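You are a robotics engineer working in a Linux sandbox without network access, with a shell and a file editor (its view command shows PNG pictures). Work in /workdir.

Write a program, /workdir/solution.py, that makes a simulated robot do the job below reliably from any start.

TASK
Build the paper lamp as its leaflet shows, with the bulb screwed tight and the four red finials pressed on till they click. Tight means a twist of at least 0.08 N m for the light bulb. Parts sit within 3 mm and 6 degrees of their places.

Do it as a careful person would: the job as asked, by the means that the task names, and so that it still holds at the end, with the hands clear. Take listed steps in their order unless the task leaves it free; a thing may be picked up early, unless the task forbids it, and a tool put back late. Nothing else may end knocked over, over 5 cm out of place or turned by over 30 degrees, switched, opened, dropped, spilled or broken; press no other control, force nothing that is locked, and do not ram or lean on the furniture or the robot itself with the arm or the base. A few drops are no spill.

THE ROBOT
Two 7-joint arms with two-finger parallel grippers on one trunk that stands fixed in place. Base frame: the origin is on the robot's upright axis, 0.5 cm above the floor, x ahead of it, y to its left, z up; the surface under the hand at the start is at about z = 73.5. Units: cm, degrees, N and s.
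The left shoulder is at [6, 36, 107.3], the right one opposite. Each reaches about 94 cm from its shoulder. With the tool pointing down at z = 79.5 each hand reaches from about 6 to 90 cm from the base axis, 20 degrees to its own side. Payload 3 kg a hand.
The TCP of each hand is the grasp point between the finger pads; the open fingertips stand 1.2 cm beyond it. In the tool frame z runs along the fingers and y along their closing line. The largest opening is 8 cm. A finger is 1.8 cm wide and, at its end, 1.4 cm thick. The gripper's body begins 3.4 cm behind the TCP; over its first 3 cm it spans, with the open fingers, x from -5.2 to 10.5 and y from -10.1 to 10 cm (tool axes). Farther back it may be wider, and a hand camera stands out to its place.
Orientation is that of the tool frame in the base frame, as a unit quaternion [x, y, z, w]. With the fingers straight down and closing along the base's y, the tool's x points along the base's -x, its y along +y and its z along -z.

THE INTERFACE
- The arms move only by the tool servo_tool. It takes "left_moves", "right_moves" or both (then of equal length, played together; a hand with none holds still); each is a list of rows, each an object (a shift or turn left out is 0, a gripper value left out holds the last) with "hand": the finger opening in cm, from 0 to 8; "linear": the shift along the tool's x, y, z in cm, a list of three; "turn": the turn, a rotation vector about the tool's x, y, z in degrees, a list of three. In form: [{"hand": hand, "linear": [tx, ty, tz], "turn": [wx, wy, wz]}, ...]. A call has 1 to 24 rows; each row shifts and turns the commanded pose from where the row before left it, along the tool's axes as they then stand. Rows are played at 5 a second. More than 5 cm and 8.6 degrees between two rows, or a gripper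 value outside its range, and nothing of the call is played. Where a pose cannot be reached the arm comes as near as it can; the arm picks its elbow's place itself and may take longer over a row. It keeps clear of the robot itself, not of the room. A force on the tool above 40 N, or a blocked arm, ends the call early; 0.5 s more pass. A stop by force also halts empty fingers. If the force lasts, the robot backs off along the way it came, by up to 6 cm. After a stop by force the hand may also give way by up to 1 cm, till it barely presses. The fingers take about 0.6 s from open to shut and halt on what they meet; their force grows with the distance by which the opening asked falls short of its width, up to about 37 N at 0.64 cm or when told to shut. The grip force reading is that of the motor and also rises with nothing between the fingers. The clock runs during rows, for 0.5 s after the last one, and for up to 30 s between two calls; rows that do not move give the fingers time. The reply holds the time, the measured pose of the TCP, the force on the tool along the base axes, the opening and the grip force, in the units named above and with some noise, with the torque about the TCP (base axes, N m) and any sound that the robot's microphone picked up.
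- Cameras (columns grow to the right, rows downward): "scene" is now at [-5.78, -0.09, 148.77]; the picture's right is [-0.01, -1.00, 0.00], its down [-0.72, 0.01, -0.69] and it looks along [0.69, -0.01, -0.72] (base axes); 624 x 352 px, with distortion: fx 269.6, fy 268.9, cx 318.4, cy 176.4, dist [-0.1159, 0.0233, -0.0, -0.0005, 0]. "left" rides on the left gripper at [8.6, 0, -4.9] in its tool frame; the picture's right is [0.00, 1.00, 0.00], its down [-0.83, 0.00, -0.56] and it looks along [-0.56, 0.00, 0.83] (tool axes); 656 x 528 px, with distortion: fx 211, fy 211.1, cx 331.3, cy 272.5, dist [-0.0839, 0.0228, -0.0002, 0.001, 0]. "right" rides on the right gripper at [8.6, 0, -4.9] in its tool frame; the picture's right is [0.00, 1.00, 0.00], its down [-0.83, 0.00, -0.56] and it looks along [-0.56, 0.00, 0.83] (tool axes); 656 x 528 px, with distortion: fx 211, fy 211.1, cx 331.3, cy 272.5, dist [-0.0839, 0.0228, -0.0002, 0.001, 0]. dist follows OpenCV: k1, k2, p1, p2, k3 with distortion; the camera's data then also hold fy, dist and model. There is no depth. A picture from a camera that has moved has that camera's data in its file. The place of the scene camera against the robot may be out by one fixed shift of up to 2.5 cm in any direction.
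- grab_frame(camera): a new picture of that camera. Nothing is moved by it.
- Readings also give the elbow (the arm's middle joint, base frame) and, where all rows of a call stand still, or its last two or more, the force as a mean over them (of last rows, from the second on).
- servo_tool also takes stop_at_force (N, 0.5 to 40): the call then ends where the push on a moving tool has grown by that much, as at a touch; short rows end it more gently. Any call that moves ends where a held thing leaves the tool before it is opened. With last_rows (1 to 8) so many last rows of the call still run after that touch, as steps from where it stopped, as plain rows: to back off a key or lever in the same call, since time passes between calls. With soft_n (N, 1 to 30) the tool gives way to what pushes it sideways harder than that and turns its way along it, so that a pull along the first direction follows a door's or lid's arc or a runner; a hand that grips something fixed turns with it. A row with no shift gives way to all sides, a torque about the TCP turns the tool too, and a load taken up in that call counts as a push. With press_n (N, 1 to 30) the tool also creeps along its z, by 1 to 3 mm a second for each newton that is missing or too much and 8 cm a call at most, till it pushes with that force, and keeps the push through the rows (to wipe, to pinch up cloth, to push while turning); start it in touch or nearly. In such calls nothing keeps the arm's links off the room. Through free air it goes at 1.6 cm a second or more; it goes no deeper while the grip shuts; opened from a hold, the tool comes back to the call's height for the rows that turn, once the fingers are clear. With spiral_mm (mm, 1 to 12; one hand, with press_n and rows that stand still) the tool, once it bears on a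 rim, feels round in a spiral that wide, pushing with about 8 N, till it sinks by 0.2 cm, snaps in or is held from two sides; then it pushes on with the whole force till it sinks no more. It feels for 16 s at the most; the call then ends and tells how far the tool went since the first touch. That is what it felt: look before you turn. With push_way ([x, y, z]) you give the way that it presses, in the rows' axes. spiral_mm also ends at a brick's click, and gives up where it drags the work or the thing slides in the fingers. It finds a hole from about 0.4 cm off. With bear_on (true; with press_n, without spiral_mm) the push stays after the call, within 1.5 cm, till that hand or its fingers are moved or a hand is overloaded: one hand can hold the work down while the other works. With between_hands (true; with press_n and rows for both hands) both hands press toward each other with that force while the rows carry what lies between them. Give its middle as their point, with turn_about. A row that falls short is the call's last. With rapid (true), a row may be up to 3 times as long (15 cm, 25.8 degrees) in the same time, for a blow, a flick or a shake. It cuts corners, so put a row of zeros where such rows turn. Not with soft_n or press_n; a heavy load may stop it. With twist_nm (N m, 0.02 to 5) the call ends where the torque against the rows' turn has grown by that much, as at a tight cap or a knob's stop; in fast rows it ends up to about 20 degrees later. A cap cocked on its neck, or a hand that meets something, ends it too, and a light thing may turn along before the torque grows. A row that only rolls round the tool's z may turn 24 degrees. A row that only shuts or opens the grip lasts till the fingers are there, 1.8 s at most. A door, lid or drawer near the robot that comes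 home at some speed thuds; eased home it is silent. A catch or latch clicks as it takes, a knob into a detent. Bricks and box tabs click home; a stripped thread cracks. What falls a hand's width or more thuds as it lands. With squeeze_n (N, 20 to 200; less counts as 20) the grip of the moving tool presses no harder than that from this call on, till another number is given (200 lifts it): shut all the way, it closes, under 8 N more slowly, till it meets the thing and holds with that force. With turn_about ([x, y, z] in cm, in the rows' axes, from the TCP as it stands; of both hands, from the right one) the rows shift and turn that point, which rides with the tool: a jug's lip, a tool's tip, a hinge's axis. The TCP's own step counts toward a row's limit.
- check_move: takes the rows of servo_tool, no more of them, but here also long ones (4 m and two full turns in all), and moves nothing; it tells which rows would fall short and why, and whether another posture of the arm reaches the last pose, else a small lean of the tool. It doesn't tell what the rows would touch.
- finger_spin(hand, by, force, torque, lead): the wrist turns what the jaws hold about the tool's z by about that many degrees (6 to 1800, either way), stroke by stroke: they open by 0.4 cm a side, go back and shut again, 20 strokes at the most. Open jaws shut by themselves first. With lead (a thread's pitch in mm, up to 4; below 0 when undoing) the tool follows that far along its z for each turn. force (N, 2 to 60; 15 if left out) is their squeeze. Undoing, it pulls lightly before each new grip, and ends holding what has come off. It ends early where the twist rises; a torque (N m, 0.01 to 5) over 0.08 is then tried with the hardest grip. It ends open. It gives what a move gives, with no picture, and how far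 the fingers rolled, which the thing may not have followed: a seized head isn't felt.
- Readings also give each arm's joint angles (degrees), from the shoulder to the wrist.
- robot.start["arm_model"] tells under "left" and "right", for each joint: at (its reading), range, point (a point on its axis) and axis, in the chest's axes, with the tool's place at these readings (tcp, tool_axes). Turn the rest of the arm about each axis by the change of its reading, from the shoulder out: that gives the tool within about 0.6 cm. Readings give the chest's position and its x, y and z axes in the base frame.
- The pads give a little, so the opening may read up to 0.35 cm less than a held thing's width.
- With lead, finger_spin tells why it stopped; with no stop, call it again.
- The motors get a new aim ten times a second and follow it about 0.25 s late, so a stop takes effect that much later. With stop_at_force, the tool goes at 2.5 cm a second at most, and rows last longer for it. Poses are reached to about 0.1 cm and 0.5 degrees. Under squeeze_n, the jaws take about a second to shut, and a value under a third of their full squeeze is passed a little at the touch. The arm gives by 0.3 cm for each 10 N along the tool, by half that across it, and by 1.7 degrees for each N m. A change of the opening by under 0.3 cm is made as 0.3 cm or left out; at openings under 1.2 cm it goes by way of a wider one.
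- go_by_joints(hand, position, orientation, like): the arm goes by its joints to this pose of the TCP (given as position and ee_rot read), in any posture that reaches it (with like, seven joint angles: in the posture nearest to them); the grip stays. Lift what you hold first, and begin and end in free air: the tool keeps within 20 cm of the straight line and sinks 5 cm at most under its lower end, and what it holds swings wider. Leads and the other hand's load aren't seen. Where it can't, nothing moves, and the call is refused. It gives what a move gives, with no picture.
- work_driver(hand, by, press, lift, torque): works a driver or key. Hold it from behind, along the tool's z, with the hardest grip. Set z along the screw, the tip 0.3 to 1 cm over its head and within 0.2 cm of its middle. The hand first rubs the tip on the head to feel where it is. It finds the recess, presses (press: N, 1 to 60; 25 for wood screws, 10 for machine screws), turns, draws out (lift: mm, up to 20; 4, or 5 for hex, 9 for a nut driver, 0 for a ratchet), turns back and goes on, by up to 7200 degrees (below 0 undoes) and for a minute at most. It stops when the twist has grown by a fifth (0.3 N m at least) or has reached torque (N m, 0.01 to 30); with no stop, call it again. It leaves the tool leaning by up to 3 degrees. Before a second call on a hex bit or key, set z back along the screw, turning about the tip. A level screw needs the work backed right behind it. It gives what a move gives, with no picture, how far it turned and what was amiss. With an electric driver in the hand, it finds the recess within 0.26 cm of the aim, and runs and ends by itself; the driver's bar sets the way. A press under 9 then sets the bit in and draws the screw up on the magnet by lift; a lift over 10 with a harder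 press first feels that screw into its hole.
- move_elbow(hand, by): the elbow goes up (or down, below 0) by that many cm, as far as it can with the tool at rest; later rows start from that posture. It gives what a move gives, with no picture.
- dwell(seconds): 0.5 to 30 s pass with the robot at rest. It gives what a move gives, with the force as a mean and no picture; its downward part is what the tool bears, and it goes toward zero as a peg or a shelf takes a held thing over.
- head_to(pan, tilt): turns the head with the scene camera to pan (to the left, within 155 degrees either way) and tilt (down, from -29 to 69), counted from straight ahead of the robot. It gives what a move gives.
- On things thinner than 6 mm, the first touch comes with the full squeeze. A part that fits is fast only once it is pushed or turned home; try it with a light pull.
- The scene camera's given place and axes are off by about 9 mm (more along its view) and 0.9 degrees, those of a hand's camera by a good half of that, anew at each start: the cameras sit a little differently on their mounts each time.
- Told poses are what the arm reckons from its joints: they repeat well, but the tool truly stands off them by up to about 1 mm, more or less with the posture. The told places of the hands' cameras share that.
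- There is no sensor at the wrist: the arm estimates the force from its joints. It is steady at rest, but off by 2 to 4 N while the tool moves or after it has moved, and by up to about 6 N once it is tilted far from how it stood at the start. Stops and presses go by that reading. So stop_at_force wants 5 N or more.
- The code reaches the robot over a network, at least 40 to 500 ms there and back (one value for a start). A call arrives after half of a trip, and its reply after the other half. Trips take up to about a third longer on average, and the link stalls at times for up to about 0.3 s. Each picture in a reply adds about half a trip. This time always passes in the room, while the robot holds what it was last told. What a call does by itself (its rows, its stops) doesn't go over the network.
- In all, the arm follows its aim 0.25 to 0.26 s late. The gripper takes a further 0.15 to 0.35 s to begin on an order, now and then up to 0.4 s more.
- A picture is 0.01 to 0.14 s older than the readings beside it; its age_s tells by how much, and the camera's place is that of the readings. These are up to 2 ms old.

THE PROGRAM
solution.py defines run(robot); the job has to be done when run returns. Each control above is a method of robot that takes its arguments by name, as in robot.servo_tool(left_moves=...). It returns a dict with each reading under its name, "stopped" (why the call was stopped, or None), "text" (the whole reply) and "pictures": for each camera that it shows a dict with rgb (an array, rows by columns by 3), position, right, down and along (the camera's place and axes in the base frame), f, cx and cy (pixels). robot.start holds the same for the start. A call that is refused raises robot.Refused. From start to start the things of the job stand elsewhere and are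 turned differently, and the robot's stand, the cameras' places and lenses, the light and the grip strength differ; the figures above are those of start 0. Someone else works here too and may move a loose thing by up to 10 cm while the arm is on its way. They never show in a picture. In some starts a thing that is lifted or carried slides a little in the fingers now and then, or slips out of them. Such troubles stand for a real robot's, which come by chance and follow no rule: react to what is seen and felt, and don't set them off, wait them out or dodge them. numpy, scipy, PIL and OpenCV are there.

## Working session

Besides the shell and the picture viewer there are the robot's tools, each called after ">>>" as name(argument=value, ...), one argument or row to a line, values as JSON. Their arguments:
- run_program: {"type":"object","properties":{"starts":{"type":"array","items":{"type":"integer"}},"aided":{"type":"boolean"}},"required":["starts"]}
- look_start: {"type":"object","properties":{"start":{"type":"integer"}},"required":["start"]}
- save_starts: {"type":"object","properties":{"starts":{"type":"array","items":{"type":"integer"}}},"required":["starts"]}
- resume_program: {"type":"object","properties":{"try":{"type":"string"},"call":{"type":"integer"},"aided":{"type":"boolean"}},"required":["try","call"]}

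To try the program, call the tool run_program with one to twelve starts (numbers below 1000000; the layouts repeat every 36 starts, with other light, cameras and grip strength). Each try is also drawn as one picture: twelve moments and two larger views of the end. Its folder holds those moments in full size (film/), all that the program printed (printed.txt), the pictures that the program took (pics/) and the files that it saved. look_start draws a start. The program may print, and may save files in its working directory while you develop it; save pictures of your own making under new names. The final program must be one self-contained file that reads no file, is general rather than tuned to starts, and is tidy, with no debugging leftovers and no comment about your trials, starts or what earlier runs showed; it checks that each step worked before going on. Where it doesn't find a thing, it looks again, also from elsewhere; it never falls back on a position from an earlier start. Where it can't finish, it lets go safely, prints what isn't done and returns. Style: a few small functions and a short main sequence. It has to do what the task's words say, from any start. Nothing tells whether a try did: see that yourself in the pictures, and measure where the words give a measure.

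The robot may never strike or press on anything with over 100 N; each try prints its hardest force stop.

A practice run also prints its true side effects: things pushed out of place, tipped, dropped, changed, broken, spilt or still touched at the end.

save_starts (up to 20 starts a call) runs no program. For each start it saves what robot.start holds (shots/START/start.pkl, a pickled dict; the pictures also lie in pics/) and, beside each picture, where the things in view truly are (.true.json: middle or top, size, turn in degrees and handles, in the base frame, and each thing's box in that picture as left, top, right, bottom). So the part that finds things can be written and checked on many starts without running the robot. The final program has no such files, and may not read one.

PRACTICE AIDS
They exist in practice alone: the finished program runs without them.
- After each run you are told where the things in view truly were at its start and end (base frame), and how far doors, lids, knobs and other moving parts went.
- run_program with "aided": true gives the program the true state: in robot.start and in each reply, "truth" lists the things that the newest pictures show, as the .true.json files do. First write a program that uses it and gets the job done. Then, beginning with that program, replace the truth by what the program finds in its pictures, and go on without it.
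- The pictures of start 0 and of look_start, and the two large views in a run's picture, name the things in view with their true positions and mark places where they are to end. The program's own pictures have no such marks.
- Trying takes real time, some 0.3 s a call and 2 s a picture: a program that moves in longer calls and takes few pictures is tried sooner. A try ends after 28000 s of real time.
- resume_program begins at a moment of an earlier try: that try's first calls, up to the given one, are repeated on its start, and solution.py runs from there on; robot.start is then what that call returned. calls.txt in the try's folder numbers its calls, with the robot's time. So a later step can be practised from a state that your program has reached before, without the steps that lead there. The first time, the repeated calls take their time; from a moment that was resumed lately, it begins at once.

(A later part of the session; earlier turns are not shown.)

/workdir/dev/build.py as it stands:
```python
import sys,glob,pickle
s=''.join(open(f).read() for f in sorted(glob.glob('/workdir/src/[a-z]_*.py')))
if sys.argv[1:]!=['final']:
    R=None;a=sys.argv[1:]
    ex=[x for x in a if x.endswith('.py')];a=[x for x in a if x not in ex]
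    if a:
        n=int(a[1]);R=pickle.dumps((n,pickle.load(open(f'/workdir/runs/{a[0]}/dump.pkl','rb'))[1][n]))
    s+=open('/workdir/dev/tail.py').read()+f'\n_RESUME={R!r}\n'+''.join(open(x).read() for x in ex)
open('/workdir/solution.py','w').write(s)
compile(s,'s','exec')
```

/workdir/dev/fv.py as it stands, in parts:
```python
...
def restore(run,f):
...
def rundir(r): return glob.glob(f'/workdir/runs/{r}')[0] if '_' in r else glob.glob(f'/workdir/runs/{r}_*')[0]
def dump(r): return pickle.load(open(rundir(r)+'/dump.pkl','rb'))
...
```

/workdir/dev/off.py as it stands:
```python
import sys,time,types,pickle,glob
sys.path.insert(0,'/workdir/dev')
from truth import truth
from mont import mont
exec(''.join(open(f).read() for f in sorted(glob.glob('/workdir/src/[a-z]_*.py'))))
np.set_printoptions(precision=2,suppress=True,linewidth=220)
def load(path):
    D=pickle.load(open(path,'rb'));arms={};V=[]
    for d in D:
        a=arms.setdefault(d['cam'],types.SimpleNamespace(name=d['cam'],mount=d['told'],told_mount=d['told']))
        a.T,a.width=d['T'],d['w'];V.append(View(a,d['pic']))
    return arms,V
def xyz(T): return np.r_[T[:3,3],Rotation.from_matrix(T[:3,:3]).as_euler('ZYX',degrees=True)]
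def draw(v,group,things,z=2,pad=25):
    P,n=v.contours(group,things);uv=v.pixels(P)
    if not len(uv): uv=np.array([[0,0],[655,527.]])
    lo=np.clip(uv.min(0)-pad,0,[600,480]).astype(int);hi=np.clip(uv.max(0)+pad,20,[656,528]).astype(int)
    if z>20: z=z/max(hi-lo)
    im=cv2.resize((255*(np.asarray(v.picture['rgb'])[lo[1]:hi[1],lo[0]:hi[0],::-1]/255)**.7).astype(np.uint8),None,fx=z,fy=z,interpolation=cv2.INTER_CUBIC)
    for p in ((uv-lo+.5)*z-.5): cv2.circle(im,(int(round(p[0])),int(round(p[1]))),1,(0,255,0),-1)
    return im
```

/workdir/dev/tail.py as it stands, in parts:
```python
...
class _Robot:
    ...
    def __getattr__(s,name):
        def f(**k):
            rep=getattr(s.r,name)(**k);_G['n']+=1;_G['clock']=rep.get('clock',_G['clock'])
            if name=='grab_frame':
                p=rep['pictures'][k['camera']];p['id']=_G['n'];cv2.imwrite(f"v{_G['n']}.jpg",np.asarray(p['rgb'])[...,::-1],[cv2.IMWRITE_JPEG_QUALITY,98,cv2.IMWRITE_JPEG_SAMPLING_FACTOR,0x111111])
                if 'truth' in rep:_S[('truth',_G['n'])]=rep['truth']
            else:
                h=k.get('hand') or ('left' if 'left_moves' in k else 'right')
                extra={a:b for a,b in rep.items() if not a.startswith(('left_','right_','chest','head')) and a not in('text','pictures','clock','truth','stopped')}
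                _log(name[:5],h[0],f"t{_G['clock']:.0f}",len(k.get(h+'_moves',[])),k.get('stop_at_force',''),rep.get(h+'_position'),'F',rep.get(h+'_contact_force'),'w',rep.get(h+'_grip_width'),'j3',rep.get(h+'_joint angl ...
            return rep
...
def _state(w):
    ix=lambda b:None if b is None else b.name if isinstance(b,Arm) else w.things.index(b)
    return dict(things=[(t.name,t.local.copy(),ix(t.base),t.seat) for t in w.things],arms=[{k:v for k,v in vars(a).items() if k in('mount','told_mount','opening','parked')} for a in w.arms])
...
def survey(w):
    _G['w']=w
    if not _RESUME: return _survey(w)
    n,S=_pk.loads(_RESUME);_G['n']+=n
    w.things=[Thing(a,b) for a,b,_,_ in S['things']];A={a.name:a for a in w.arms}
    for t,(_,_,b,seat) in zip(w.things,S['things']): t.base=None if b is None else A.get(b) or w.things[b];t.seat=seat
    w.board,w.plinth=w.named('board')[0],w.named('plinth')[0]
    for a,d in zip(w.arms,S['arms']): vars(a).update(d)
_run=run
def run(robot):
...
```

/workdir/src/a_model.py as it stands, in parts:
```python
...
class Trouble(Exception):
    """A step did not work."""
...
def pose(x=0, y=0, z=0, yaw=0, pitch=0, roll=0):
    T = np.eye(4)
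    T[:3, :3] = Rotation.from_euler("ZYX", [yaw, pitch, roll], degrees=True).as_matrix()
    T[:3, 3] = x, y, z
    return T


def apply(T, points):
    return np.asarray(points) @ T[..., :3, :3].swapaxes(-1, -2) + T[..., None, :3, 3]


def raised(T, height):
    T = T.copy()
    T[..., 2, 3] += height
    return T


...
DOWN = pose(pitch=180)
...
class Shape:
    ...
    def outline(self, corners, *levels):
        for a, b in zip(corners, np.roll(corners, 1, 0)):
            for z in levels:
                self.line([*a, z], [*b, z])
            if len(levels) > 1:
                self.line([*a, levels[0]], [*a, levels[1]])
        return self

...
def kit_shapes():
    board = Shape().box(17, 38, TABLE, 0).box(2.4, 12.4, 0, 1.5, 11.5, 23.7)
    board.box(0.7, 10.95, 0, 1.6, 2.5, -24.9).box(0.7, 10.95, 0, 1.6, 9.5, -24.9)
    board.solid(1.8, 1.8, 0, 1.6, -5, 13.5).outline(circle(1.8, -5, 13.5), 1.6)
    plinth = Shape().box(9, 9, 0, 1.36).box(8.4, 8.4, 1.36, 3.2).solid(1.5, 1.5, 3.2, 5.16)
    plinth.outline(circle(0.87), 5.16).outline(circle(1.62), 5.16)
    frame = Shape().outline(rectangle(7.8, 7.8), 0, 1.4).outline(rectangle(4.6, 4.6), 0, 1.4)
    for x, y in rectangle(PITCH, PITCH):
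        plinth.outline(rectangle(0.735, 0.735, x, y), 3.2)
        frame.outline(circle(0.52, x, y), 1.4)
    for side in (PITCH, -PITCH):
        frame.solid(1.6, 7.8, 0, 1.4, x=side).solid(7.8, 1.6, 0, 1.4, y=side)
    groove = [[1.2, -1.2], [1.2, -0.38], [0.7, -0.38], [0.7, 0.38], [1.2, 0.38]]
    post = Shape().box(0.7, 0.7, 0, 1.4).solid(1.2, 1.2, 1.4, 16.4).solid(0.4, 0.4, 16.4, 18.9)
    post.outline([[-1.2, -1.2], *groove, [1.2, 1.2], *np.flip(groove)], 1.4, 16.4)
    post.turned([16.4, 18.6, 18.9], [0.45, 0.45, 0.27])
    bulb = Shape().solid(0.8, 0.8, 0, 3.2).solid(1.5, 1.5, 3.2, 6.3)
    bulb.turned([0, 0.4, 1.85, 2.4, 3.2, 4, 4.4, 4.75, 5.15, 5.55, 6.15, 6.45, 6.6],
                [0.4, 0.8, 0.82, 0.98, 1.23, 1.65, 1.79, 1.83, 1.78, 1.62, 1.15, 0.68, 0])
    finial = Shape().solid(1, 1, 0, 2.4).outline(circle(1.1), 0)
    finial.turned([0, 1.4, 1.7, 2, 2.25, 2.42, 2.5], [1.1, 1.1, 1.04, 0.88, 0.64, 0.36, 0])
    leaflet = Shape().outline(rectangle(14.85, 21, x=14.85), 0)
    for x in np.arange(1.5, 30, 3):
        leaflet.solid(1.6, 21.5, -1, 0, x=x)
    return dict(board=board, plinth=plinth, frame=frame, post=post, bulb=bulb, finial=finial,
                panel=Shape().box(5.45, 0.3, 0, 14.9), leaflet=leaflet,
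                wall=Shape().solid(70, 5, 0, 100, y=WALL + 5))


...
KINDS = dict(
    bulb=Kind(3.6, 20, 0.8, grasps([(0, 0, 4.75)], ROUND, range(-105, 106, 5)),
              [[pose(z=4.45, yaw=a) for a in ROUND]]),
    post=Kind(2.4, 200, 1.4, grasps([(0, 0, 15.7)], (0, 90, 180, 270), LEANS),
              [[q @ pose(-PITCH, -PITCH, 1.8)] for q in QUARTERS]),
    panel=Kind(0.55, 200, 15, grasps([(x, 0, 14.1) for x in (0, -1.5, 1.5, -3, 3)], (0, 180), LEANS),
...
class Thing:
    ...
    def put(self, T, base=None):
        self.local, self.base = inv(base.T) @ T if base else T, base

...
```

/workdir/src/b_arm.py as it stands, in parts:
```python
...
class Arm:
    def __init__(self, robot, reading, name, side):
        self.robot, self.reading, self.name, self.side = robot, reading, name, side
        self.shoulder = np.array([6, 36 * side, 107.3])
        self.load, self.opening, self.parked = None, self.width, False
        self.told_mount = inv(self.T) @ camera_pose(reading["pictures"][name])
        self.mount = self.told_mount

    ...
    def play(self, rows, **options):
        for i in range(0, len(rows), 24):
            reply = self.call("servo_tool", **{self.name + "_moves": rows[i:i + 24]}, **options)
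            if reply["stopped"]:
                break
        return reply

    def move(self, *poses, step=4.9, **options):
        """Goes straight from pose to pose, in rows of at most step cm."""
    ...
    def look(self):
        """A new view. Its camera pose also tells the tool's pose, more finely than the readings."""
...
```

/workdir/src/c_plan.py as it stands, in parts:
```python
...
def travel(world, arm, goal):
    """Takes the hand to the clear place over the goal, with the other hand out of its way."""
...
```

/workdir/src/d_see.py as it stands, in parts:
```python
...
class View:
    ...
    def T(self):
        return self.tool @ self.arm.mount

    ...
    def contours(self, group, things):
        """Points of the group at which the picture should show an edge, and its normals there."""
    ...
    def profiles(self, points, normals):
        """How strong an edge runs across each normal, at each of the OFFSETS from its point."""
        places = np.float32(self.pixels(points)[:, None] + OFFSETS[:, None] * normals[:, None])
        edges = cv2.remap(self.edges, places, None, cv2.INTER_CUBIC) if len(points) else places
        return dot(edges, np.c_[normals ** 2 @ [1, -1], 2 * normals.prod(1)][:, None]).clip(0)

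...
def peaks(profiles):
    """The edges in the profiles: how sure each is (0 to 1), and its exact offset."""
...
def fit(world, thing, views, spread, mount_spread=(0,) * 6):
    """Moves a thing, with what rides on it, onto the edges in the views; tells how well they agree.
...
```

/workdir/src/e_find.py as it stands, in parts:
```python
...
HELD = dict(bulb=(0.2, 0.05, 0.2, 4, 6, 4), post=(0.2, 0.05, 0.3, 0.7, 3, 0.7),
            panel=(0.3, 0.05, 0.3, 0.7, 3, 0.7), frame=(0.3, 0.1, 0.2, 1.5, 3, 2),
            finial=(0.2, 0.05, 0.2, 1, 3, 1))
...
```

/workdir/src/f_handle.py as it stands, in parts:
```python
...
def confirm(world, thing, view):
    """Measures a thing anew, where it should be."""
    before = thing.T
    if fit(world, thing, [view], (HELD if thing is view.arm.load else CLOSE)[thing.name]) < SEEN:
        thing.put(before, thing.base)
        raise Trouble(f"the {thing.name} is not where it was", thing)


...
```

```bash
cd /workdir; sed -n '/===== bulb/,$p' runs/015_start1/log.txt | sed 's/servo //; s/the force on the tool changed by/dF/; s/  */ /g' | cut -c1-130 | head -150
```

```text
[43] ===== bulb@43r33/45 [-11.96 -1.94 0.91] -> [ 3.95 -0.03 4.5 ] grasp [ 0. 0. 4.8 0. -45. 0. ]
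[44] r t124 1 [63.22, -38.14, 107.17] F [-1.9, 0.4, -0.1] w 5.2 j3 1.4 {"right joints allow a turn about the tool's z of": [30.0, 
[45] l t130 24 [68.7, 41.67, 105.6] F [1.3, -0.4, -0.3] w 7.99 j3 1.1 {"left joints allow a turn about the tool's z of": [210.0, -
[46] l t133 12 [64.0, 45.63, 107.86] F [1.4, 0.5, -0.5] w 7.99 j3 -7.4 {"left joints allow a turn about the tool's z of": [290.0, 
[47] r t139 24 [57.29, -7.55, 89.63] F [1.2, -2.1, 0.1] w 5.2 j3 21.8 {"right joints allow a turn about the tool's z of": [100.0, 
[48] r t142 11 [54.66, 6.29, 81.71] F [-0.1, 0.8, -1.0] w 5.2 j3 25.7 {"right joints allow a turn about the tool's z of": [150.0, 
[49] fit#52 bulb 1 0.52 [ 0.02 0.01 0.02 0.42 0.23 -0. ]
[50] r t143 2 [54.67, 6.37, 81.1] F [-1.2, -0.9, -0.7] w 5.2 j3 25.3 {"right joints allow a turn about the tool's z of": [170.0, -
[51] fit#53 bulb 1 0.52 [-0.03 -0.02 0.02 0.09 0.24 -0. ]
[52] r t146 11 7 [54.65, 6.29, 77.66] F [-0.2, -0.8, -1.2] w 5.2 j3 24.3 {"right joints allow a turn about the tool's z of": [170.
[53] r t148 1 [54.65, 6.27, 77.66] F [0.8, -0.8, -0.4] w 3.56 j3 24.3 {"right joints allow a turn about the tool's z of": [170.0, 
[54] r t154 24 [66.46, 5.14, 87.44] F [-2.2, 0.4, -1.4] w 3.56 j3 2.3 {"right joints allow a turn about the tool's z of": [30.0, -
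[55] r t155 3 [69.66, 3.63, 86.49] F [-0.6, 1.2, -2.3] w 3.56 j3 -3.0 {"right joints allow a turn about the tool's z of": [10.0, -
[56] fit#54 plinth 1 0.72 [ 0.04 0.04 -0.02 -0.03 0. 0. ]
[56] fit#55 bulb held 1 0.60 [ 0.09 0.01 -0.02 -0.01 1.64 -0.82]
[57] r t156 2 [69.89, 3.56, 86.85] F [-2.0, 1.3, -2.4] w 3.56 j3 -4.2 {"right joints allow a turn about the tool's z of": [10.0, -
[58] fit#56 plinth 1 0.78 [-0. 0.03 0.01 0.07 0. 0. ]
[58] fit#57 bulb held 1 0.63 [ 0.01 0. -0.01 -0.36 -1.87 -0.14]
[59] r t158 2 [69.78, 3.56, 86.18] F [-0.9, -0.6, -3.1] w 3.56 j3 -2.9 {"right joints allow a turn about the tool's z of": [10.0, 
[60] r t161 10 5 [69.85, 3.64, 85.66] F [-1.0, 0.6, -2.6] w 3.56 j3 -3.1 stopped in row 10 (right hand): dF as mu {"right joints a
[61] r t162 2 [69.85, 3.61, 86.8] F [-0.7, 1.0, -3.5] w 3.56 j3 -2.7 {"right joints allow a turn about the tool's z of": [110.0, -
[62] fit#58 plinth 1 0.77 [-0.03 -0.04 -0. 0.01 0. 0. ]
[62] fit#59 bulb held 1 0.61 [ 0.03 -0. 0. -0.08 2.52 0.68]
[63] r t163 2 [69.84, 3.58, 86.77] F [-0.9, 0.7, -0.3] w 3.56 j3 -4.9 {"right joints allow a turn about the tool's z of": [10.0, -
[64] fit#60 plinth 1 0.75 [0.04 0.01 0.01 0.02 0. 0. ]
[64] fit#61 bulb held 1 0.62 [-0.04 0. 0.01 0.04 -0.46 -0.74]
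[65] r t165 2 [69.82, 3.61, 86.16] F [0.1, -0.6, -2.4] w 3.56 j3 -4.9 {"right joints allow a turn about the tool's z of": [10.0, -
[66] r t168 10 5 [69.82, 3.59, 85.76] F [-0.8, 1.1, -2.9] w 3.56 j3 -5.0 stopped in row 9 (right hand): dF as muc {"right joints a
[67] r t169 2 [69.81, 3.55, 86.82] F [0.2, 0.5, -2.5] w 3.56 j3 -4.7 {"right joints allow a turn about the tool's z of": [10.0, -3
[68] fit#62 plinth 1 0.76 [ 0.02 0. -0.01 -0.01 0. 0. ]
[68] fit#63 bulb held 1 0.66 [-0. -0. -0.01 -0.58 -5.4 -0.65]
[69] r t170 2 [69.81, 3.54, 86.73] F [-0.1, 0.4, -2.1] w 3.56 j3 0.0 {"right joints allow a turn about the tool's z of": [110.0, -
[70] fit#64 plinth 1 0.77 [-0.01 0.01 -0.03 -0.1 0. 0. ]
[70] fit#65 bulb held 1 0.57 [ 0.07 -0.02 -0. -0.22 -4.16 -1.16]
[71] r t172 2 [69.89, 3.61, 86.22] F [-1.4, 0.6, -1.3] w 3.56 j3 3.9 {"right joints allow a turn about the tool's z of": [30.0, -3
[72] r t175 11 5 [70.0, 3.59, 85.48] F [0.8, 0.6, 0.4] w 3.56 j3 3.4 {"right joints allow a turn about the tool's z of": [30.0, -3
[73] fit#66 bulb held 1 0.51 [ 0.13 0.02 -0.03 -0.74 -7.37 -0.23]
[74] r t176 2 8 [69.92, 3.56, 85.24] F [-1.3, 0.1, -2.6] w 3.56 j3 9.8 {"right joints allow a turn about the tool's z of": [100.0,
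[75] r t178 6 6 [69.99, 3.53, 85.23] F [-0.8, 1.0, -1.7] w 3.56 j3 9.8 stopped in row 5 (right hand): dF as muc {"right joints all
[76] r t179 1 [69.99, 3.53, 85.23] F [-0.9, 1.0, -2.1] w 5.17 j3 9.8 {"right joints allow a turn about the tool's z of": [100.0, -
[77] r t180 2 [69.9, 3.55, 88.89] F [-0.2, 0.2, -0.5] w 5.17 j3 11.4 {"right joints allow a turn about the tool's z of": [100.0, -
[78] fit#67 bulb 1 0.45 [-0.03 -0.01 0.02 0.42 -0.91 0. ]
[79] l t182 1 [64.04, 45.65, 107.84] F [0.0, -2.0, -0.2] w 5.2 j3 -7.4 {"left joints allow a turn about the tool's z of": [290.0, 
[80] r t186 17 [63.6, -38.42, 107.73] F [-1.2, 0.3, -2.4] w 5.17 j3 7.3 {"right joints allow a turn about the tool's z of": [30.0,
[81] l t192 24 [66.61, 18.52, 96.9] F [0.6, -0.4, 0.0] w 5.2 j3 10.6 {"left joints allow a turn about the tool's z of": [240.0, -1
[82] l t195 14 [69.76, 3.71, 88.62] F [1.8, -0.6, -0.1] w 5.2 j3 19.4 {"left joints allow a turn about the tool's z of": [180.0, -
[83] l t198 11 7 [69.8, 3.58, 84.91] F [0.7, -0.7, -1.0] w 5.2 j3 18.6 {"left joints allow a turn about the tool's z of": [180.0, 
[84] finge l t252 0 [69.77, 3.51, 84.37] F [0.5, -0.9, -0.5] w 5.38 j3 14.8 {'fingers rolled': 720.0, 'strokes': 6}
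[85] finge l t290 0 [69.75, 3.52, 84.15] F [0.1, 0.1, 0.6] w 5.33 j3 14.2 the twist at the wrist rose to the torque asked for {'fi
[86] l t291 1 [69.75, 3.52, 84.15] F [0.1, 0.0, 0.6] w 5.33 j3 14.2 {"left joints allow a turn about the tool's z of": [180.0, -19
[87] l t292 3 [69.76, 3.54, 92.16] F [0.3, -0.7, -0.8] w 5.33 j3 15.7 {"left joints allow a turn about the tool's z of": [180.0, -
[88] fit#68 plinth 1 0.83 [-0.03 0.04 0.07 -0.44 0. 0. ]
[88] ===== post@88l1/0 [11.59 26.87 0.12] -> [10.21 6.2 1.88] grasp [ 0. 0. 15.7 0. -0. 0. ]
[89] l t294 1 [69.75, 3.54, 92.13] F [0.4, -0.6, -0.8] w 4.03 j3 15.6 {"left joints allow a turn about the tool's z of": [180.0, -
[90] l t299 18 [77.32, 30.37, 96.8] F [-0.4, -1.8, 0.0] w 4.03 j3 -0.9 {"left joints allow a turn about the tool's z of": [230.0, 
[91] fit#69 post 1 0.45 [-0.11 -0.07 0.01 0.18 0.35 -0.51]
[92] l t300 2 [77.33, 30.35, 95.11] F [-0.2, -1.4, -0.8] w 4.03 j3 -0.9 {"left joints allow a turn about the tool's z of": [230.0,
[93] fit#70 post 1 0.47 [-0.07 -0.04 -0.01 -0.01 0.46 -0.03]
[94] l t304 11 7 [77.48, 30.41, 91.62] F [1.4, -1.0, 1.1] w 4.03 j3 -0.8 {"left joints allow a turn about the tool's z of": [230.0
[95] l t305 1 [77.48, 30.37, 91.65] F [1.3, -0.9, 1.1] w 2.39 j3 -0.7 {"left joints allow a turn about the tool's z of": [230.0, -
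[96] l t310 24 [66.12, 24.28, 99.55] F [0.2, 0.1, -1.1] w 2.38 j3 12.3 {"left joints allow a turn about the tool's z of": [130.0, 
[97] l t315 18 [75.94, 9.74, 95.48] F [0.3, 0.6, 0.5] w 2.38 j3 24.4 {"left joints allow a turn about the tool's z of": [60.0, -29
[98] fit#71 plinth 1 0.63 [-0.01 -0.1 -0.02 -0. 0. 0. ]
[98] fit#72 post held 1 0.38 [ 0.16 0.06 -0.06 0.15 -1.25 0.3 ]
[99] l t316 2 [75.85, 9.74, 95.73] F [0.7, -0.6, 0.1] w 2.38 j3 24.4 {"left joints allow a turn about the tool's z of": [60.0, -29
[100] fit#73 plinth 1 0.60 [ 0. -0.01 -0.02 -0.03 0. 0. ]
[100] fit#74 post held 1 0.38 [-0. 0. -0. -0.02 -0.06 0. ]
[101] l t318 2 [75.84, 9.73, 95.01] F [0.4, -0.2, -1.1] w 2.38 j3 24.5 {"left joints allow a turn about the tool's z of": [60.0, -
[102] l t321 11 5 [75.86, 9.73, 94.18] F [-1.5, -0.1, -0.8] w 2.38 j3 24.2 {"left joints allow a turn about the tool's z of": [60.
[103] fit#75 post held 1 0.35 [-0. -0. 0.02 -0.16 -0.15 0.14]
[104] l t323 3 8 [75.83, 9.73, 93.57] F [-0.9, 0.1, -1.2] w 2.38 j3 24.2 {"left joints allow a turn about the tool's z of": [60.0,
[105] l t325 8 6 [75.83, 9.71, 93.34] F [-0.5, 0.5, 0.2] w 2.38 j3 24.1 stopped in row 7 (left hand): dF as much {"left joints all
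[106] l t326 1 [75.83, 9.71, 93.34] F [-0.4, 0.5, 0.2] w 3.98 j3 24.1 {"left joints allow a turn about the tool's z of": [60.0, -2
[107] l t327 3 [75.85, 9.66, 98.57] F [1.0, -0.8, 0.6] w 3.98 j3 25.2 {"left joints allow a turn about the tool's z of": [60.0, -2
[108] fit#76 post 1 0.41 [-0.04 0.02 -0.01 0.29 0.13 0.19]
[108] ===== post@108l10/10 [11.51 33.12 0.14] -> [10.09 -6.32 1.84] grasp [ 0. 0. 15.7 -90. -10. 0. ]
[109] l t329 1 [75.86, 9.67, 98.55] F [1.0, -0.8, 0.5] w 3.98 j3 25.2 {"left joints allow a turn about the tool's z of": [60.0, -2
[110] l t334 24 [71.43, 22.99, 101.91] F [1.1, -1.0, -0.4] w 3.98 j3 10.4 {"left joints allow a turn about the tool's z of": [150.
[111] l t340 24 [66.84, 36.92, 105.4] F [0.3, -0.6, 0.6] w 3.98 j3 -4.5 {"left joints allow a turn about the tool's z of": [230.0,
[112] l t344 16 [64.01, 45.61, 107.6] F [0.6, -0.9, -1.0] w 3.98 j3 -12.0 {"left joints allow a turn about the tool's z of": [290.
[113] go_by l t345 0 [64.0, 45.65, 107.73] F [0.2, -0.3, -0.3] w 3.98 j3 -1.1 
[114] l t351 24 [77.44, 36.5, 96.91] F [0.7, -1.0, -0.6] w 3.98 j3 24.2 {"left joints allow a turn about the tool's z of": [140.0,
[115] l t352 1 [77.43, 36.49, 96.92] F [0.7, -0.8, -0.8] w 3.98 j3 24.2 {"left joints allow a turn about the tool's z of": [140.0,
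[116] fit#77 post 1 0.47 [-0.06 -0.13 -0.01 -0.3 0.3 -0.14]
[117] l t353 2 [77.48, 36.48, 95.08] F [1.1, -1.6, 0.4] w 3.98 j3 23.8 {"left joints allow a turn about the tool's z of": [140.0, 
[118] fit#78 post 1 0.47 [ 0.02 -0.05 0. 0.38 -0.06 -0.13]
[119] l t357 11 7 [77.41, 36.43, 91.53] F [0.7, 0.1, -0.7] w 3.98 j3 23.2 {"left joints allow a turn about the tool's z of": [140.
[120] l t358 1 [77.41, 36.43, 91.53] F [0.7, 0.2, -1.0] w 2.39 j3 22.9 {"left joints allow a turn about the tool's z of": [140.0, 
[121] l t364 23 [75.64, -2.8, 95.74] F [0.9, -1.7, -0.2] w 2.39 j3 12.7 {"left joints allow a turn about the tool's z of": [260.0,
[122] fit#79 plinth 1 0.61 [-0.03 0.1 0. 0.1 0. 0. ]
[122] fit#80 post held 1 0.40 [ 0.03 0.06 -0.13 0.35 -1.18 0.24]
[123] l t365 2 [75.82, -2.69, 95.57] F [0.2, -0.5, 0.3] w 2.39 j3 12.6 {"left joints allow a turn about the tool's z of": [250.0, 
[124] fit#81 plinth 1 0.64 [ 0. 0.02 0.01 -0.01 0. 0. ]
[124] fit#82 post held 1 0.37 [ 0.04 -0. -0.02 -0.06 -0.17 -0.03]
[125] l t367 2 [75.88, -2.7, 95.02] F [0.6, 0.0, 0.2] w 2.39 j3 12.4 {"left joints allow a turn about the tool's z of": [250.0, -9
[126] l t370 11 5 [76.02, -2.67, 94.0] F [1.3, -0.7, -0.9] w 2.39 j3 12.6 {"left joints allow a turn about the tool's z of": [250.
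[127] fit#83 post held 1 0.35 [-0.01 0. 0. -0.07 -0.07 -0. ]
[128] l t371 3 8 [75.9, -2.73, 93.46] F [1.9, -2.1, -0.1] w 2.39 j3 12.5 {"left joints allow a turn about the tool's z of": [260.0
[129] l t374 8 6 [75.89, -2.73, 93.24] F [1.1, -1.0, 4.7] w 2.39 j3 12.3 {"left joints allow a turn about the tool's z of": [260.0
[130] l t375 1 [75.88, -2.73, 93.23] F [0.9, -1.4, 0.1] w 4.0 j3 12.2 {"left joints allow a turn about the tool's z of": [260.0, -
[131] l t377 3 [75.83, -2.73, 98.26] F [1.0, -0.9, 0.0] w 4.0 j3 12.5 {"left joints allow a turn about the tool's z of": [250.0, -
[132] fit#84 post 1 0.39 [-0.06 -0.04 -0.04 0.57 0.22 0.03]
[132] ===== post@132l0/0 [11.57 20.64 0.12] -> [-2.24 6.3 1.86] grasp [ 0. 0. 15.7 0. -0. 0. ]
[133] l t378 1 [75.84, -2.72, 98.27] F [1.1, -1.0, -0.1] w 4.0 j3 12.5 {"left joints allow a turn about the tool's z of": [250.0, 
[134] l t382 13 [77.39, 24.31, 96.68] F [1.2, -0.6, -1.1] w 4.0 j3 11.2 {"left joints allow a turn about the tool's z of": [240.0,
[135] fit#85 post 1 0.44 [-0.13 -0.09 0. -0.75 0.2 -0.34]
[136] l t383 2 [77.29, 24.16, 95.07] F [0.7, -0.6, -0.1] w 4.0 j3 11.3 {"left joints allow a turn about the tool's z of": [240.0, 
[137] fit#86 post 1 0.46 [-0. 0.01 -0. 1.03 0.53 0.05]
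[138] l t386 11 7 [77.44, 24.11, 91.65] F [0.7, 0.2, -1.4] w 4.0 j3 10.7 {"left joints allow a turn about the tool's z of": [240.0
[139] l t388 1 [77.44, 24.11, 91.65] F [0.7, 0.2, -1.4] w 2.39 j3 10.7 {"left joints allow a turn about the tool's z of": [240.0, 
[140] l t393 20 [63.54, 9.97, 95.42] F [1.2, -0.9, -0.5] w 2.39 j3 30.7 {"left joints allow a turn about the tool's z of": [170.0,
[141] fit#87 plinth 1 0.53 [ 0.1 -0. 0.04 -0.55 0. 0. ]
[141] fit#88 post held 1 0.38 [ 0.1 0.06 -0.03 0.15 -0.78 0.26]
[142] l t394 2 [63.6, 9.88, 95.77] F [1.3, -1.2, -0.9] w 2.39 j3 30.8 {"left joints allow a turn about the tool's z of": [170.0, -
[143] fit#89 plinth 1 0.54 [-0.04 0.02 0.03 0.06 0. 0. ]
[143] fit#90 post held 1 0.40 [-0.02 -0. 0.01 0.23 -0.1 0.01]
[144] l t396 2 [63.62, 9.86, 95.13] F [1.3, -1.0, 0.9] w 2.38 j3 30.4 {"left joints allow a turn about the tool's z of": [170.0, -
[145] l t398 10 5 [63.61, 9.83, 94.83] F [0.2, -1.9, 0.9] w 2.38 j3 30.2 stopped in row 6 (left hand): dF as much {"left joints al
[146] l t399 2 [63.7, 9.85, 95.75] F [0.3, -1.1, -1.6] w 2.38 j3 30.5 {"left joints allow a turn about the tool's z of": [170.0, -
[147] fit#91 plinth 1 0.52 [ 0. -0.03 -0. 0.07 0. 0. ]
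[147] fit#92 post held 1 0.40 [ 0.02 -0. -0.01 0.01 0.13 0.25]
[148] l t401 2 [63.57, 9.85, 95.77] F [0.4, -0.3, -1.7] w 2.38 j3 30.5 {"left joints allow a turn about the tool's z of": [170.0, 
[149] fit#93 plinth 1 0.53 [-0. -0. 0. -0.03 0. 0. ]
[149] fit#94 post held 1 0.40 [-0.02 0. 0.01 0.09 -0.14 -0.03]
[150] l t402 2 [63.66, 9.96, 95.16] F [0.6, -0.5, -1.3] w 2.38 j3 30.2 {"left joints allow a turn about the tool's z of": [170.0, 
[151] l t404 11 5 [63.64, 9.85, 94.8] F [0.9, -0.3, -2.0] w 2.38 j3 30.2 stopped in row 8 (left hand): dF as much {"left joints al
[152] l t406 2 [63.64, 9.86, 95.72] F [1.2, -0.1, -1.5] w 2.38 j3 30.4 {"left joints allow a turn about the tool's z of": [170.0, 
[153] fit#95 plinth 1 0.54 [-0.01 0.02 -0.02 0. 0. 0. ]
[153] fit#96 post held 1 0.39 [-0. 0. 0. 0.13 0.1 0.08]
[154] l t407 2 [63.66, 9.86, 95.79] F [1.2, 0.1, -1.5] w 2.38 j3 30.4 {"left joints allow a turn about the tool's z of": [170.0, -
[155] fit#97 plinth 1 0.54 [ 0.03 0.02 0.01 -0.04 0. 0. ]
[155] fit#98 post held 1 0.40 [-0. -0. 0. 0.01 0.04 -0.01]
[156] l t409 2 [63.51, 9.93, 95.19] F [0.4, -0.7, -0.2] w 2.38 j3 30.2 {"left joints allow a turn about the tool's z of": [170.0, 
[157] l t411 11 5 [63.7, 9.92, 94.83] F [0.9, -0.4, 0.3] w 2.38 j3 30.0 stopped in row 7 (left hand): dF as much {"left joints all
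[158] l t412 2 [63.62, 9.92, 95.74] F [0.5, -0.3, -1.2] w 2.38 j3 30.3 {"left joints allow a turn about the tool's z of": [170.0, 
[159] fit#99 plinth 1 0.54 [-0.02 -0.04 0. 0.05 0. 0. ]
[159] fit#100 post held 1 0.39 [ 0.01 -0. 0.01 0.22 0.63 0.15]
[160] l t414 2 [63.63, 9.83, 95.72] F [0.1, -0.2, -1.0] w 2.38 j3 30.5 {"left joints allow a turn about the tool's z of": [170.0, 
[161] fit#101 plinth 1 0.54 [0.01 0. 0.01 0.07 0. 0. ]
[161] fit#102 post held 1 0.40 [-0.01 0. -0.01 -0.1 -0.78 -0.12]
[162] l t415 2 [63.67, 9.91, 95.17] F [0.8, -0.8, -0.9] w 2.38 j3 30.0 {"left joints allow a turn about the tool's z of": [170.0, 
[163] l t418 11 5 [63.68, 9.84, 94.84] F [1.0, -0.7, 0.1] w 2.38 j3 29.9 stopped in row 8 (left hand): dF as much {"left joints al
[164] l t419 2 [63.62, 9.86, 95.69] F [0.7, -0.8, -0.3] w 2.38 j3 30.2 {"left joints allow a turn about the tool's z of": [170.0, 
[165] fit#103 plinth 1 0.53 [-0.01 0.03 -0. -0.11 0. 0. ]
[165] fit#104 post held 1 0.40 [ 0.01 -0. -0.01 -0.05 0.02 0.03]
[166] l t420 2 [63.6, 9.93, 95.76] F [0.5, -0.8, -0.8] w 2.38 j3 30.2 {"left joints allow a turn about the tool's z of": [170.0, -
[167] fit#105 plinth 1 0.54 [-0.01 -0.03 -0.01 0. 0. 0. ]
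[167] fit#106 post held 1 0.41 [ 0. 0. -0. 0.02 0.05 0.02]
[168] l t422 2 [63.64, 9.84, 95.16] F [0.8, -0.2, -0.4] w 2.38 j3 29.9 {"left joints allow a turn about the tool's z of": [170.0, 
[169] l t424 11 5 [63.66, 9.84, 94.83] F [0.5, -0.5, 0.9] w 2.38 j3 29.8 stopped in row 7 (left hand): dF as much {"left joints al
```

```bash
cd /workdir; sed -i "s/a.startswith(('left_','right_','chest','head'))/a.startswith(('left','right','chest','head'))/" dev/tail.py; sed -i "s/(rep.get('stopped') or '')\[:70\]/(rep.get('stopped') or '').replace('stopped in ','').replace('the force on the tool changed by as much','F').replace(' hand)',')')[:28]/" dev/tail.py; cd dev; python3 fv.py 690 015 105 106
```

```text
(no output)
```

View /workdir/dev/m.png

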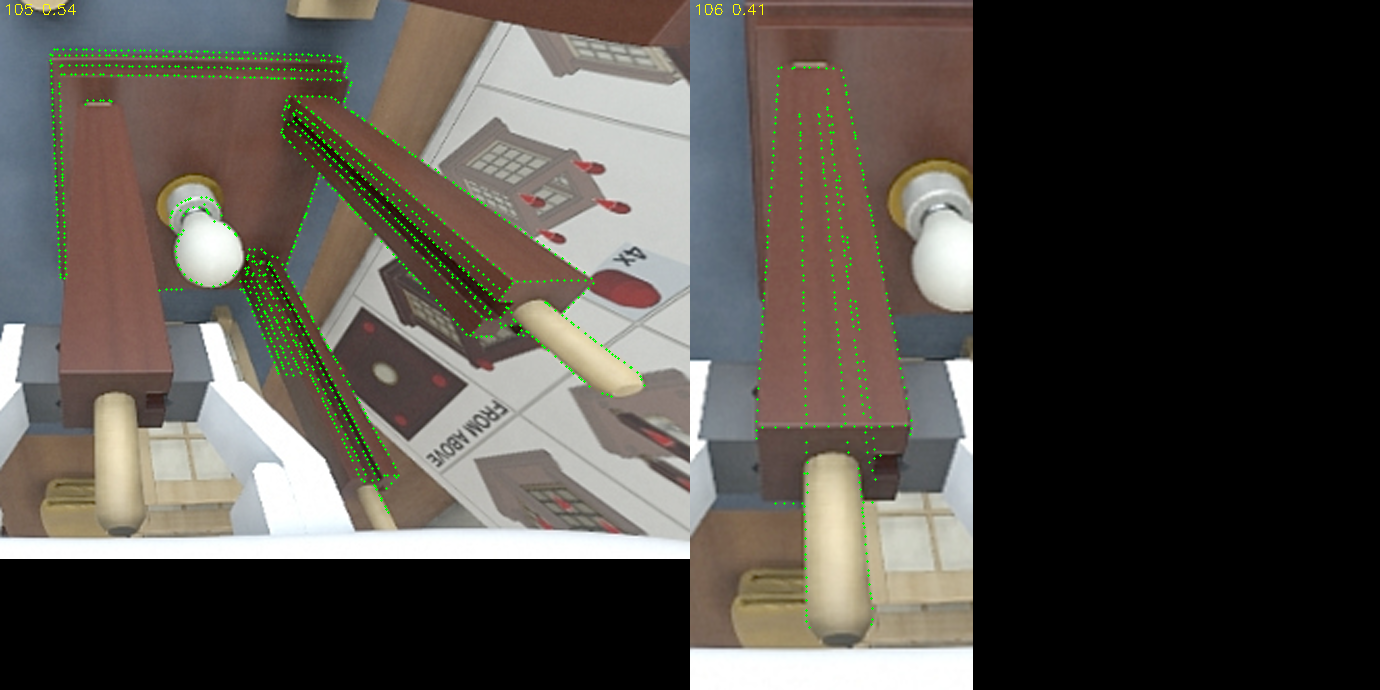

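```bash
cd /workdir/dev; cat > e1.py <<'E'
from fv import *
F,S=dump(sys.argv[1])
C=dict(plinth=2.62,board=.35,frame=.7,bulb=3.3,finial=1.25,post=9.45,panel=7.45)
for i in eval(sys.argv[2]):
    f=F[i];TR=S.get(('truth',f['views'][-1]['pic']['id']),[])
    c=apply(f['T'],[[0,0,C[f['name']]]])[0];t=min([x for x in TR if f['name'] in x['name']],key=lambda x:norm(c-x['centre']),default=None)
    if t: print(i,f['name'],c,'err',c-t['centre'],'org',f['T'][:3,3],'yaw',xyz(f['T'])[3].round(1),t['yaw'],'tilt',np.degrees(f['T'][:2,2]).round(1),t['tilt'])
E
python3 e1.py 015 "[55,57,59,61,63,65,66,67,73,74,75,81,82,83,89,90,93,94,97,98,101,102,105,106]"
cat > t_fine.py <<'E'
def run(robot):
    a=Arm(robot,dict(robot.start),'left',1)
    T0=pose(64,10,112)@pose(yaw=0)@DOWN
    a.move(raised(a.T,112-a.T[2,3]),T0)
    def show(tag):
        D=inv(T0)@a.T;return f"{tag}{np.round(100*np.r_[D[:3,3],apply(D,[[0,0,15.7]])[0,:2]]).astype(int).tolist()}"
    print(show('start'))
    o=[]
    for i in range(5): a.play([{}]);o.append(show(''))
    print('still',*o)
    for ax in (0,1):
        for sg in (1,-1):
            o=[]
            for i in range(6):
                a.play([dict(linear=(0.04*sg*np.eye(3)[ax]).tolist()),{}]);o.append(show(''))
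            print('xy'[ax],sg,*o)
    for sg in (1,-1):
        o=[]
        for i in range(8): a.play([dict(linear=[0,0,.1*sg])]*2+[{}]);o.append(show(''))
        print('z',sg,*o)
E
cd ..; python3 dev/build.py dev/t_fine.py
```

```text
55 bulb [69.55  3.62 85.01] err [-0.25  0.02  0.11] org [69.44  3.63 81.71] yaw 0.3 180.0 tilt [ 1.8 -0.2] 2
57 bulb [69.85  3.62 85.39] err [-0.25  0.02  0.09] org [69.96  3.63 82.09] yaw -0.1 179.0 tilt [-1.9 -0.2] 4
59 bulb [69.65  3.63 85.34] err [-0.35  0.03  0.04] org [69.51  3.58 82.04] yaw -0.6 179.0 tilt [2.5 0.9] 1
61 bulb [69.79  3.63 85.33] err [-0.21  0.03  0.13] org [69.8   3.65 82.03] yaw 0.4 180.0 tilt [-0.3 -0.5] 3
63 bulb [69.92  3.6  85.38] err [-0.08  0.    0.08] org [70.24  3.6  82.09] yaw 0.5 179.0 tilt [-5.7  0.1] 3
65 bulb [69.8   3.58 85.21] err [-0.1  -0.02  0.01] org [70.03  3.63 81.92] yaw 1.1 178.0 tilt [-4.1 -0.8] 3
66 bulb [69.98  3.62 83.9 ] err [0.08 0.02 0.  ] org [70.39  3.58 80.63] yaw 0.8 177.0 tilt [-7.2  0.6] 7
67 bulb [69.75  3.6  83.51] err [-0.05  0.    0.01] org [69.81  3.6  80.21] yaw 0.0 176.0 tilt [-0.9 -0. ] 0
73 plinth [69.72  3.53 78.4 ] err [-0.08 -0.07  0.1 ] org [69.72  3.53 75.78] yaw -0.9 -91.0 tilt [0. 0.] 0
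74 post [75.98  9.69 89.49] err [-0.12 -0.01  0.19] org [75.97  9.74 80.04] yaw 179.0 179.0 tilt [ 0.1 -0.3] 1
75 post [76.03  9.65 87.93] err [ 0.03 -0.05  0.13] org [76.    9.65 78.48] yaw 179.6 180.0 tilt [ 0.2 -0. ] 0
81 plinth [69.69  3.64 78.41] err [-0.11  0.04  0.11] org [69.69  3.64 75.79] yaw -0.8 -91.0 tilt [0. 0.] 0
82 post [75.76 -2.61 89.43] err [0.06 0.09 0.13] org [75.79 -2.6  79.98] yaw 89.1 -1.0 tilt [-0.2 -0.1] 1
83 post [75.96 -2.66 87.85] err [0.06 0.04 0.15] org [75.98 -2.72 78.4 ] yaw 89.1 -1.0 tilt [-0.1  0.4] 0
89 plinth [69.75  3.66 78.48] err [-0.05  0.06  0.18] org [69.75  3.66 75.86] yaw -1.2 -91.0 tilt [0. 0.] 0
90 post [63.7   9.92 89.55] err [-0.   -0.08  0.15] org [63.74  9.85 80.1 ] yaw -91.3 -91.0 tilt [-0.2  0.4] 1
93 plinth [69.75  3.62 78.49] err [-0.05  0.02  0.19] org [69.75  3.62 75.87] yaw -1.2 -91.0 tilt [0. 0.] 0
94 post [63.64  9.94 89.52] err [-0.06 -0.06  0.12] org [63.66  9.96 80.07] yaw -91.4 -91.0 tilt [-0.1 -0.1] 1
97 plinth [69.78  3.66 78.47] err [-0.02  0.06  0.17] org [69.78  3.66 75.85] yaw -1.2 -91.0 tilt [0. 0.] 0
98 post [63.73  9.96 89.56] err [ 0.03 -0.04  0.16] org [63.75  9.95 80.11] yaw -91.2 -91.0 tilt [-0.1  0. ] 0
101 plinth [69.77  3.63 78.48] err [-0.03  0.03  0.18] org [69.77  3.63 75.86] yaw -1.1 -91.0 tilt [0. 0.] 0
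102 post [63.71  9.85 89.47] err [ 0.01 -0.05  0.17] org [63.7   9.75 80.02] yaw -91.3 -91.0 tilt [0.  0.6] 0
105 plinth [69.75  3.64 78.47] err [-0.05  0.04  0.17] org [69.75  3.64 75.85] yaw -1.2 -91.0 tilt [0. 0.] 0
106 post [63.66 10.03 89.52] err [-0.04 -0.07  0.12] org [63.64 10.04 80.07] yaw -91.3 -91.0 tilt [ 0.1 -0.1] 0
```

>>> run_program(
  starts=[1],
  aided=true,
)

```text
start 1: the program ran to its end; ended at 56 s after 46 calls; force stops 0; side effects: none; picture: runs/016_start1/film.png
truly, at the start (base frame, cm): lamp plinth middle [69.8, 3.6, 78.3], turned -90.0 degrees; grooved post middle [77.4, 36.5, 85.2], turned -90.0 degrees; grooved post middle [77.4, 30.3, 85.2], turned 0.0 degrees; grooved post middle [77.4, 24.1, 85.2], turned 0.0 degrees; grooved post middle [77.3, 17.9, 85.2], turned -90.0 degrees; paper panel middle [71.7, -13.2, 83.2], turned 180.0 degrees; paper panel middle [71.7, -18.8, 83.2], turned 180.0 degrees; paper panel middle [71.6, -24.4, 83.2], turned 180.0 degrees; paper panel middle [71.6, -30.0, 83.2], turned 180.0 degrees; top frame middle [56.4, 38.4, 76.4], turned -104.0 degrees; light bulb middle [54.4, 4.8, 77.2], turned -100.0 degrees; red finial middle [65.4, -33.1, 76.9], turned -62.0 degrees; red finial middle [52.3, -1.1, 76.9], turned -148.0 degrees; red finial middle [58.5, -17.1, 76.9], turned -54.0 degrees; red finial middle [80.2, -26.4, 76.9], turned 44.0 degrees; blue work board middle [65.8, 3.6, 76.0], turned -90.0 degrees
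truly, at the end (base frame, cm): lamp plinth middle [69.8, 3.6, 78.3], turned -90.0 degrees; grooved post middle [77.4, 36.5, 85.2], turned -90.0 degrees; grooved post middle [77.4, 30.3, 85.2], turned 0.0 degrees; grooved post middle [77.4, 24.1, 85.2], turned 0.0 degrees; grooved post middle [77.3, 17.9, 85.2], turned -90.0 degrees; paper panel middle [71.7, -13.2, 83.2], turned 180.0 degrees; paper panel middle [71.7, -18.8, 83.2], turned 180.0 degrees; paper panel middle [71.6, -24.4, 83.2], turned 180.0 degrees; paper panel middle [71.6, -30.0, 83.2], turned 180.0 degrees; top frame middle [56.4, 38.4, 76.4], turned -104.0 degrees; light bulb middle [54.4, 4.8, 77.2], turned -100.0 degrees; red finial middle [65.4, -33.1, 76.9], turned -62.0 degrees; red finial middle [52.3, -1.1, 76.9], turned -148.0 degrees; red finial middle [58.5, -17.1, 76.9], turned -54.0 degrees; red finial middle [80.2, -26.4, 76.9], turned 44.0 degrees; blue work board middle [65.8, 3.6, 76.0], turned -90.0 degrees
start[2, 6, 1, 5, 9]
still [3, 5, 3, 6, 5] [3, 5, 3, 6, 5] [3, 5, 3, 6, 5] [3, 5, 3, 6, 5] [3, 5, 3, 6, 5]
x 1 [3, 5, 3, 6, 5] [14, 2, -1, 17, 2] [14, 3, 0, 17, 3] [14, 3, 0, 17, 3] [23, 4, 2, 26, 4] [23, 4, 3, 26, 4]
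x -1 [23, 4, 3, 26, 4] [23, 4, 3, 26, 4] [15, 5, 3, 18, 5] [15, 5, 2, 18, 5] [3, 5, 3, 6, 5] [3, 5, 2, 6, 5]
y 1 [3, 5, 2, 6, 5] [5, 16, 0, 8, 16] [5, 16, 1, 8, 16] [6, 24, 0, 9, 24] [6, 24, 1, 9, 24] [6, 24, 1, 9, 24]
y -1 [6, 24, 1, 9, 24] [6, 24, 1, 9, 24] [6, 13, 2, 9, 13] [6, 14, 1, 9, 14] [5, 14, 2, 8, 14] [6, 6, 1, 9, 6]
z 1 [6, 3, 18, 9, 3] [6, 2, 38, 9, 2] [4, 4, 57, 7, 4] [3, 4, 82, 6, 4] [5, 2, 105, 8, 2] [7, 1, 119, 10, 1] [6, 2, 144, 9, 2] [6, 2, 157, 9, 2]
z -1 [5, 2, 144, 8, 2] [7, 2, 118, 10, 2] [5, 2, 105, 8, 2] [7, 2, 84, 10, 2] [6, 2, 61, 9, 2] [6, 2, 37, 9, 2] [7, 4, 23, 10, 4] [6, 3, -3, 9, 3]
```

```bash
cd /workdir; python3 - <<'E'
s=open('src/a_model.py').read()
s=s.replace('''    post.outline([[-1.2, -1.2], *groove, [1.2, 1.2], *np.flip(groove)], 1.4, 16.4)
''','''    post.outline([[-1.2, -1.2], *groove, [1.2, 1.2], *np.flip(groove)], 1.4, 16.4)
''').replace("groove = [[1.2, -1.2], [1.2, -0.38], [0.7, -0.38], [0.7, 0.38], [1.2, 0.38]]","groove = [[1.2, -1.2], [1.2, -0.38], [1.2, 0.38]]")
open('src/a_model.py','w').write(s)
E
cd dev; cat > e2.py <<'E'
from fv import *
F,S=dump('015');run=rundir('015')
for i in (72,74,80,82,88,90,94,98,106):
    w,t,V=restore(run,F[i]);v=V[0];t.put(F[i]['T'],t.base);o=f"{i} old tip {t.local[:3,3]}"
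    for sp in (HELD['post'],):
        r=fit(w,t,V,sp);o+=f" new {r:.2f} {t.local[:3,3]} top {apply(t.local,[[0,0,15.7]])[0]}"
    print(o)
    if i in(74,106):
        P,n=v.contours([t],w.things);su,of=peaks(v.profiles(P,n));k=(su/(1+(of/1.5)**2)**2).argmax(1);j=np.arange(len(k));L=apply(inv(v.tool),P)
        for sg in(1,-1):
            m=(sg*L[:,1]>.9)&(abs(n[:,0])>.8);o=np.argsort(L[m,2])[::4]
            print('   z',L[m,2][o].round(0));print('   du',(of[j,k]*np.sign(n[:,0]))[m][o].round(1),'su',su[j,k][m][o].round(1))
print([xyz(inv(a['told_mount'])@a['mount']) for a in S[43]['arms']]);print({k:xyz(v) if np.ndim(v)==2 else v for k,v in pickle.load(open('M5.pkl','rb')).items()})
E
python3 e2.py
```

```text
72 old tip [-0.18 -0.03 15.63] new 0.73 [-0.18 -0.03 15.61] top [ 0.18  0.06 -0.08]
74 old tip [-0.2  -0.03 15.63] new 0.74 [-0.19 -0.02 15.63] top [ 0.15  0.06 -0.07]
   z [-1. -0.  1.  2.  2.  3.  4.  6.  7.  9. 10. 13.]
   du [-0.4  0.4 -0.1 -0.6 -0.1 -0.4 -0.2 -0.8 -0.1 -0.  -0.1 -0. ] su [0.9 1.  1.  1.  1.  1.  1.  1.  1.  1.  1.  1. ]
   z [-1. -0.  1.  1.  2.  3.  4.  6.  7.  9. 11. 14.]
   du [-0.9 -0.6  0.3  0.2  0.4 -0.4  0.8  0.5 -0.   0.1 -0.   0.1] su [1. 1. 1. 1. 1. 1. 1. 1. 1. 1. 1. 1.]
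80 old tip [ 2.44  0.01 15.39] new 0.54 [ 2.43  0.01 15.39] top [ 0.04  0.06 -0.12]
82 old tip [ 2.43  0.01 15.37] new 0.50 [ 2.43  0.02 15.38] top [ 0.08  0.06 -0.15]
88 old tip [-0.11 -0.02 15.67] new 0.72 [-0.1  -0.   15.66] top [ 0.11  0.06 -0.04]
90 old tip [-0.16 -0.02 15.67] new 0.76 [-0.16 -0.   15.67] top [ 0.08  0.06 -0.02]
94 old tip [-0.15 -0.08 15.67] new 0.74 [-0.16 -0.06 15.66] top [ 0.09  0.06 -0.03]
98 old tip [-0.12 -0.11 15.67] new 0.75 [-0.14 -0.08 15.67] top [ 0.09  0.06 -0.03]
106 old tip [-0.13 -0.13 15.66] new 0.78 [-0.14 -0.11 15.66] top [ 0.1   0.06 -0.04]
   z [-1. -0.  1.  1.  2.  3.  4.  5.  6.  8. 10. 12. 14.]
   du [-0.3  0.1 -1.5 -0.3 -0.1 -0.2 -0.2  0.4  0.  -0.2 -0.1 -0.2  0.9] su [1.  1.  1.  1.  1.  1.  1.  1.  1.  0.9 0.9 0.9 0.9]
   z [-1. -0.  1.  1.  2.  3.  4.  6.  7.  9. 11. 13.]
   du [ 0.3  1.1  0.1 -0.1 -0.  -0.4 -1.2  0.8 -0.   0.2  0.4  0.4] su [1.  1.  1.  1.  1.  1.  1.  0.7 0.8 0.9 0.9 0.9]
[array([-0.35,  0.11, -0.71,  0.05,  0.22,  0.55]), array([ 0.01,  0.3 , -0.24, -0.3 , -0.08, -0.28])]
{'left': array([-0.37,  0.05, -0.6 ,  0.16,  0.21,  0.54]), 'right': array([ 0.02,  0.25, -0.26, -0.01, -0.14, -0.38])}
```

```bash
cd /workdir; python3 - <<'E'
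s=open('dev/tail.py').read()
s=s.replace("            rep=getattr(s.r,name)(**k);","            if _G['w'] and _G['w'].plinth in _G['w'].things:_S[_G['n']]=_state(_G['w'])\n            rep=getattr(s.r,name)(**k);")
s=s.replace("    for a,d in zip(w.arms,S['arms']): vars(a).update(d)\n","    for a,d in zip(w.arms,S['arms']): vars(a).update(d);a.load=next((t for t in w.things if t.base is a),None)\n")
open('dev/tail.py','w').write(s)
E
cat > dev/t_grid.py <<'E'
def insert(world, arm, place):
    part, kind = arm.load, KINDS[arm.load.name]
    aim = lambda h,dx=0,dy=0: pose(dx,dy,h) @ place.T @ inv(part.local)
    travel(world, arm, aim(0))
    for dy in (0,.08,-.08,.16,-.16,.24,-.24):
        v=arm.look();confirm(world, place.base, v);confirm(world, part, v);o=f'tip{part.local[:2,3]} '
        for dx in (-.24,-.16,-.08,0,.08,.16,.24):
            for n in range(4):
                arm.move(aim(kind.depth+.65,dx,dy),aim(kind.depth+.3,dx,dy))
                e=(part.T-place.T)[:2,3]
                if norm(e-[dx,dy])<.03:break
            r=arm.move(aim(kind.depth-.45,dx,dy),step=.1,stop_at_force=5)
            d=(part.T-place.T)[2,3]-kind.depth
            o+=f"{e[0]*100:+03.0f},{e[1]*100:+03.0f}/{n}:{d*100:+03.0f}{'s' if r['stopped'] else '#'}  "
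            arm.move(raised(arm.T,.5-d))
        print('\n'+o,end='')
    raise Trouble('done')
E
python3 dev/build.py 015_start1 132 dev/t_grid.py
```

```text
(no output)
```

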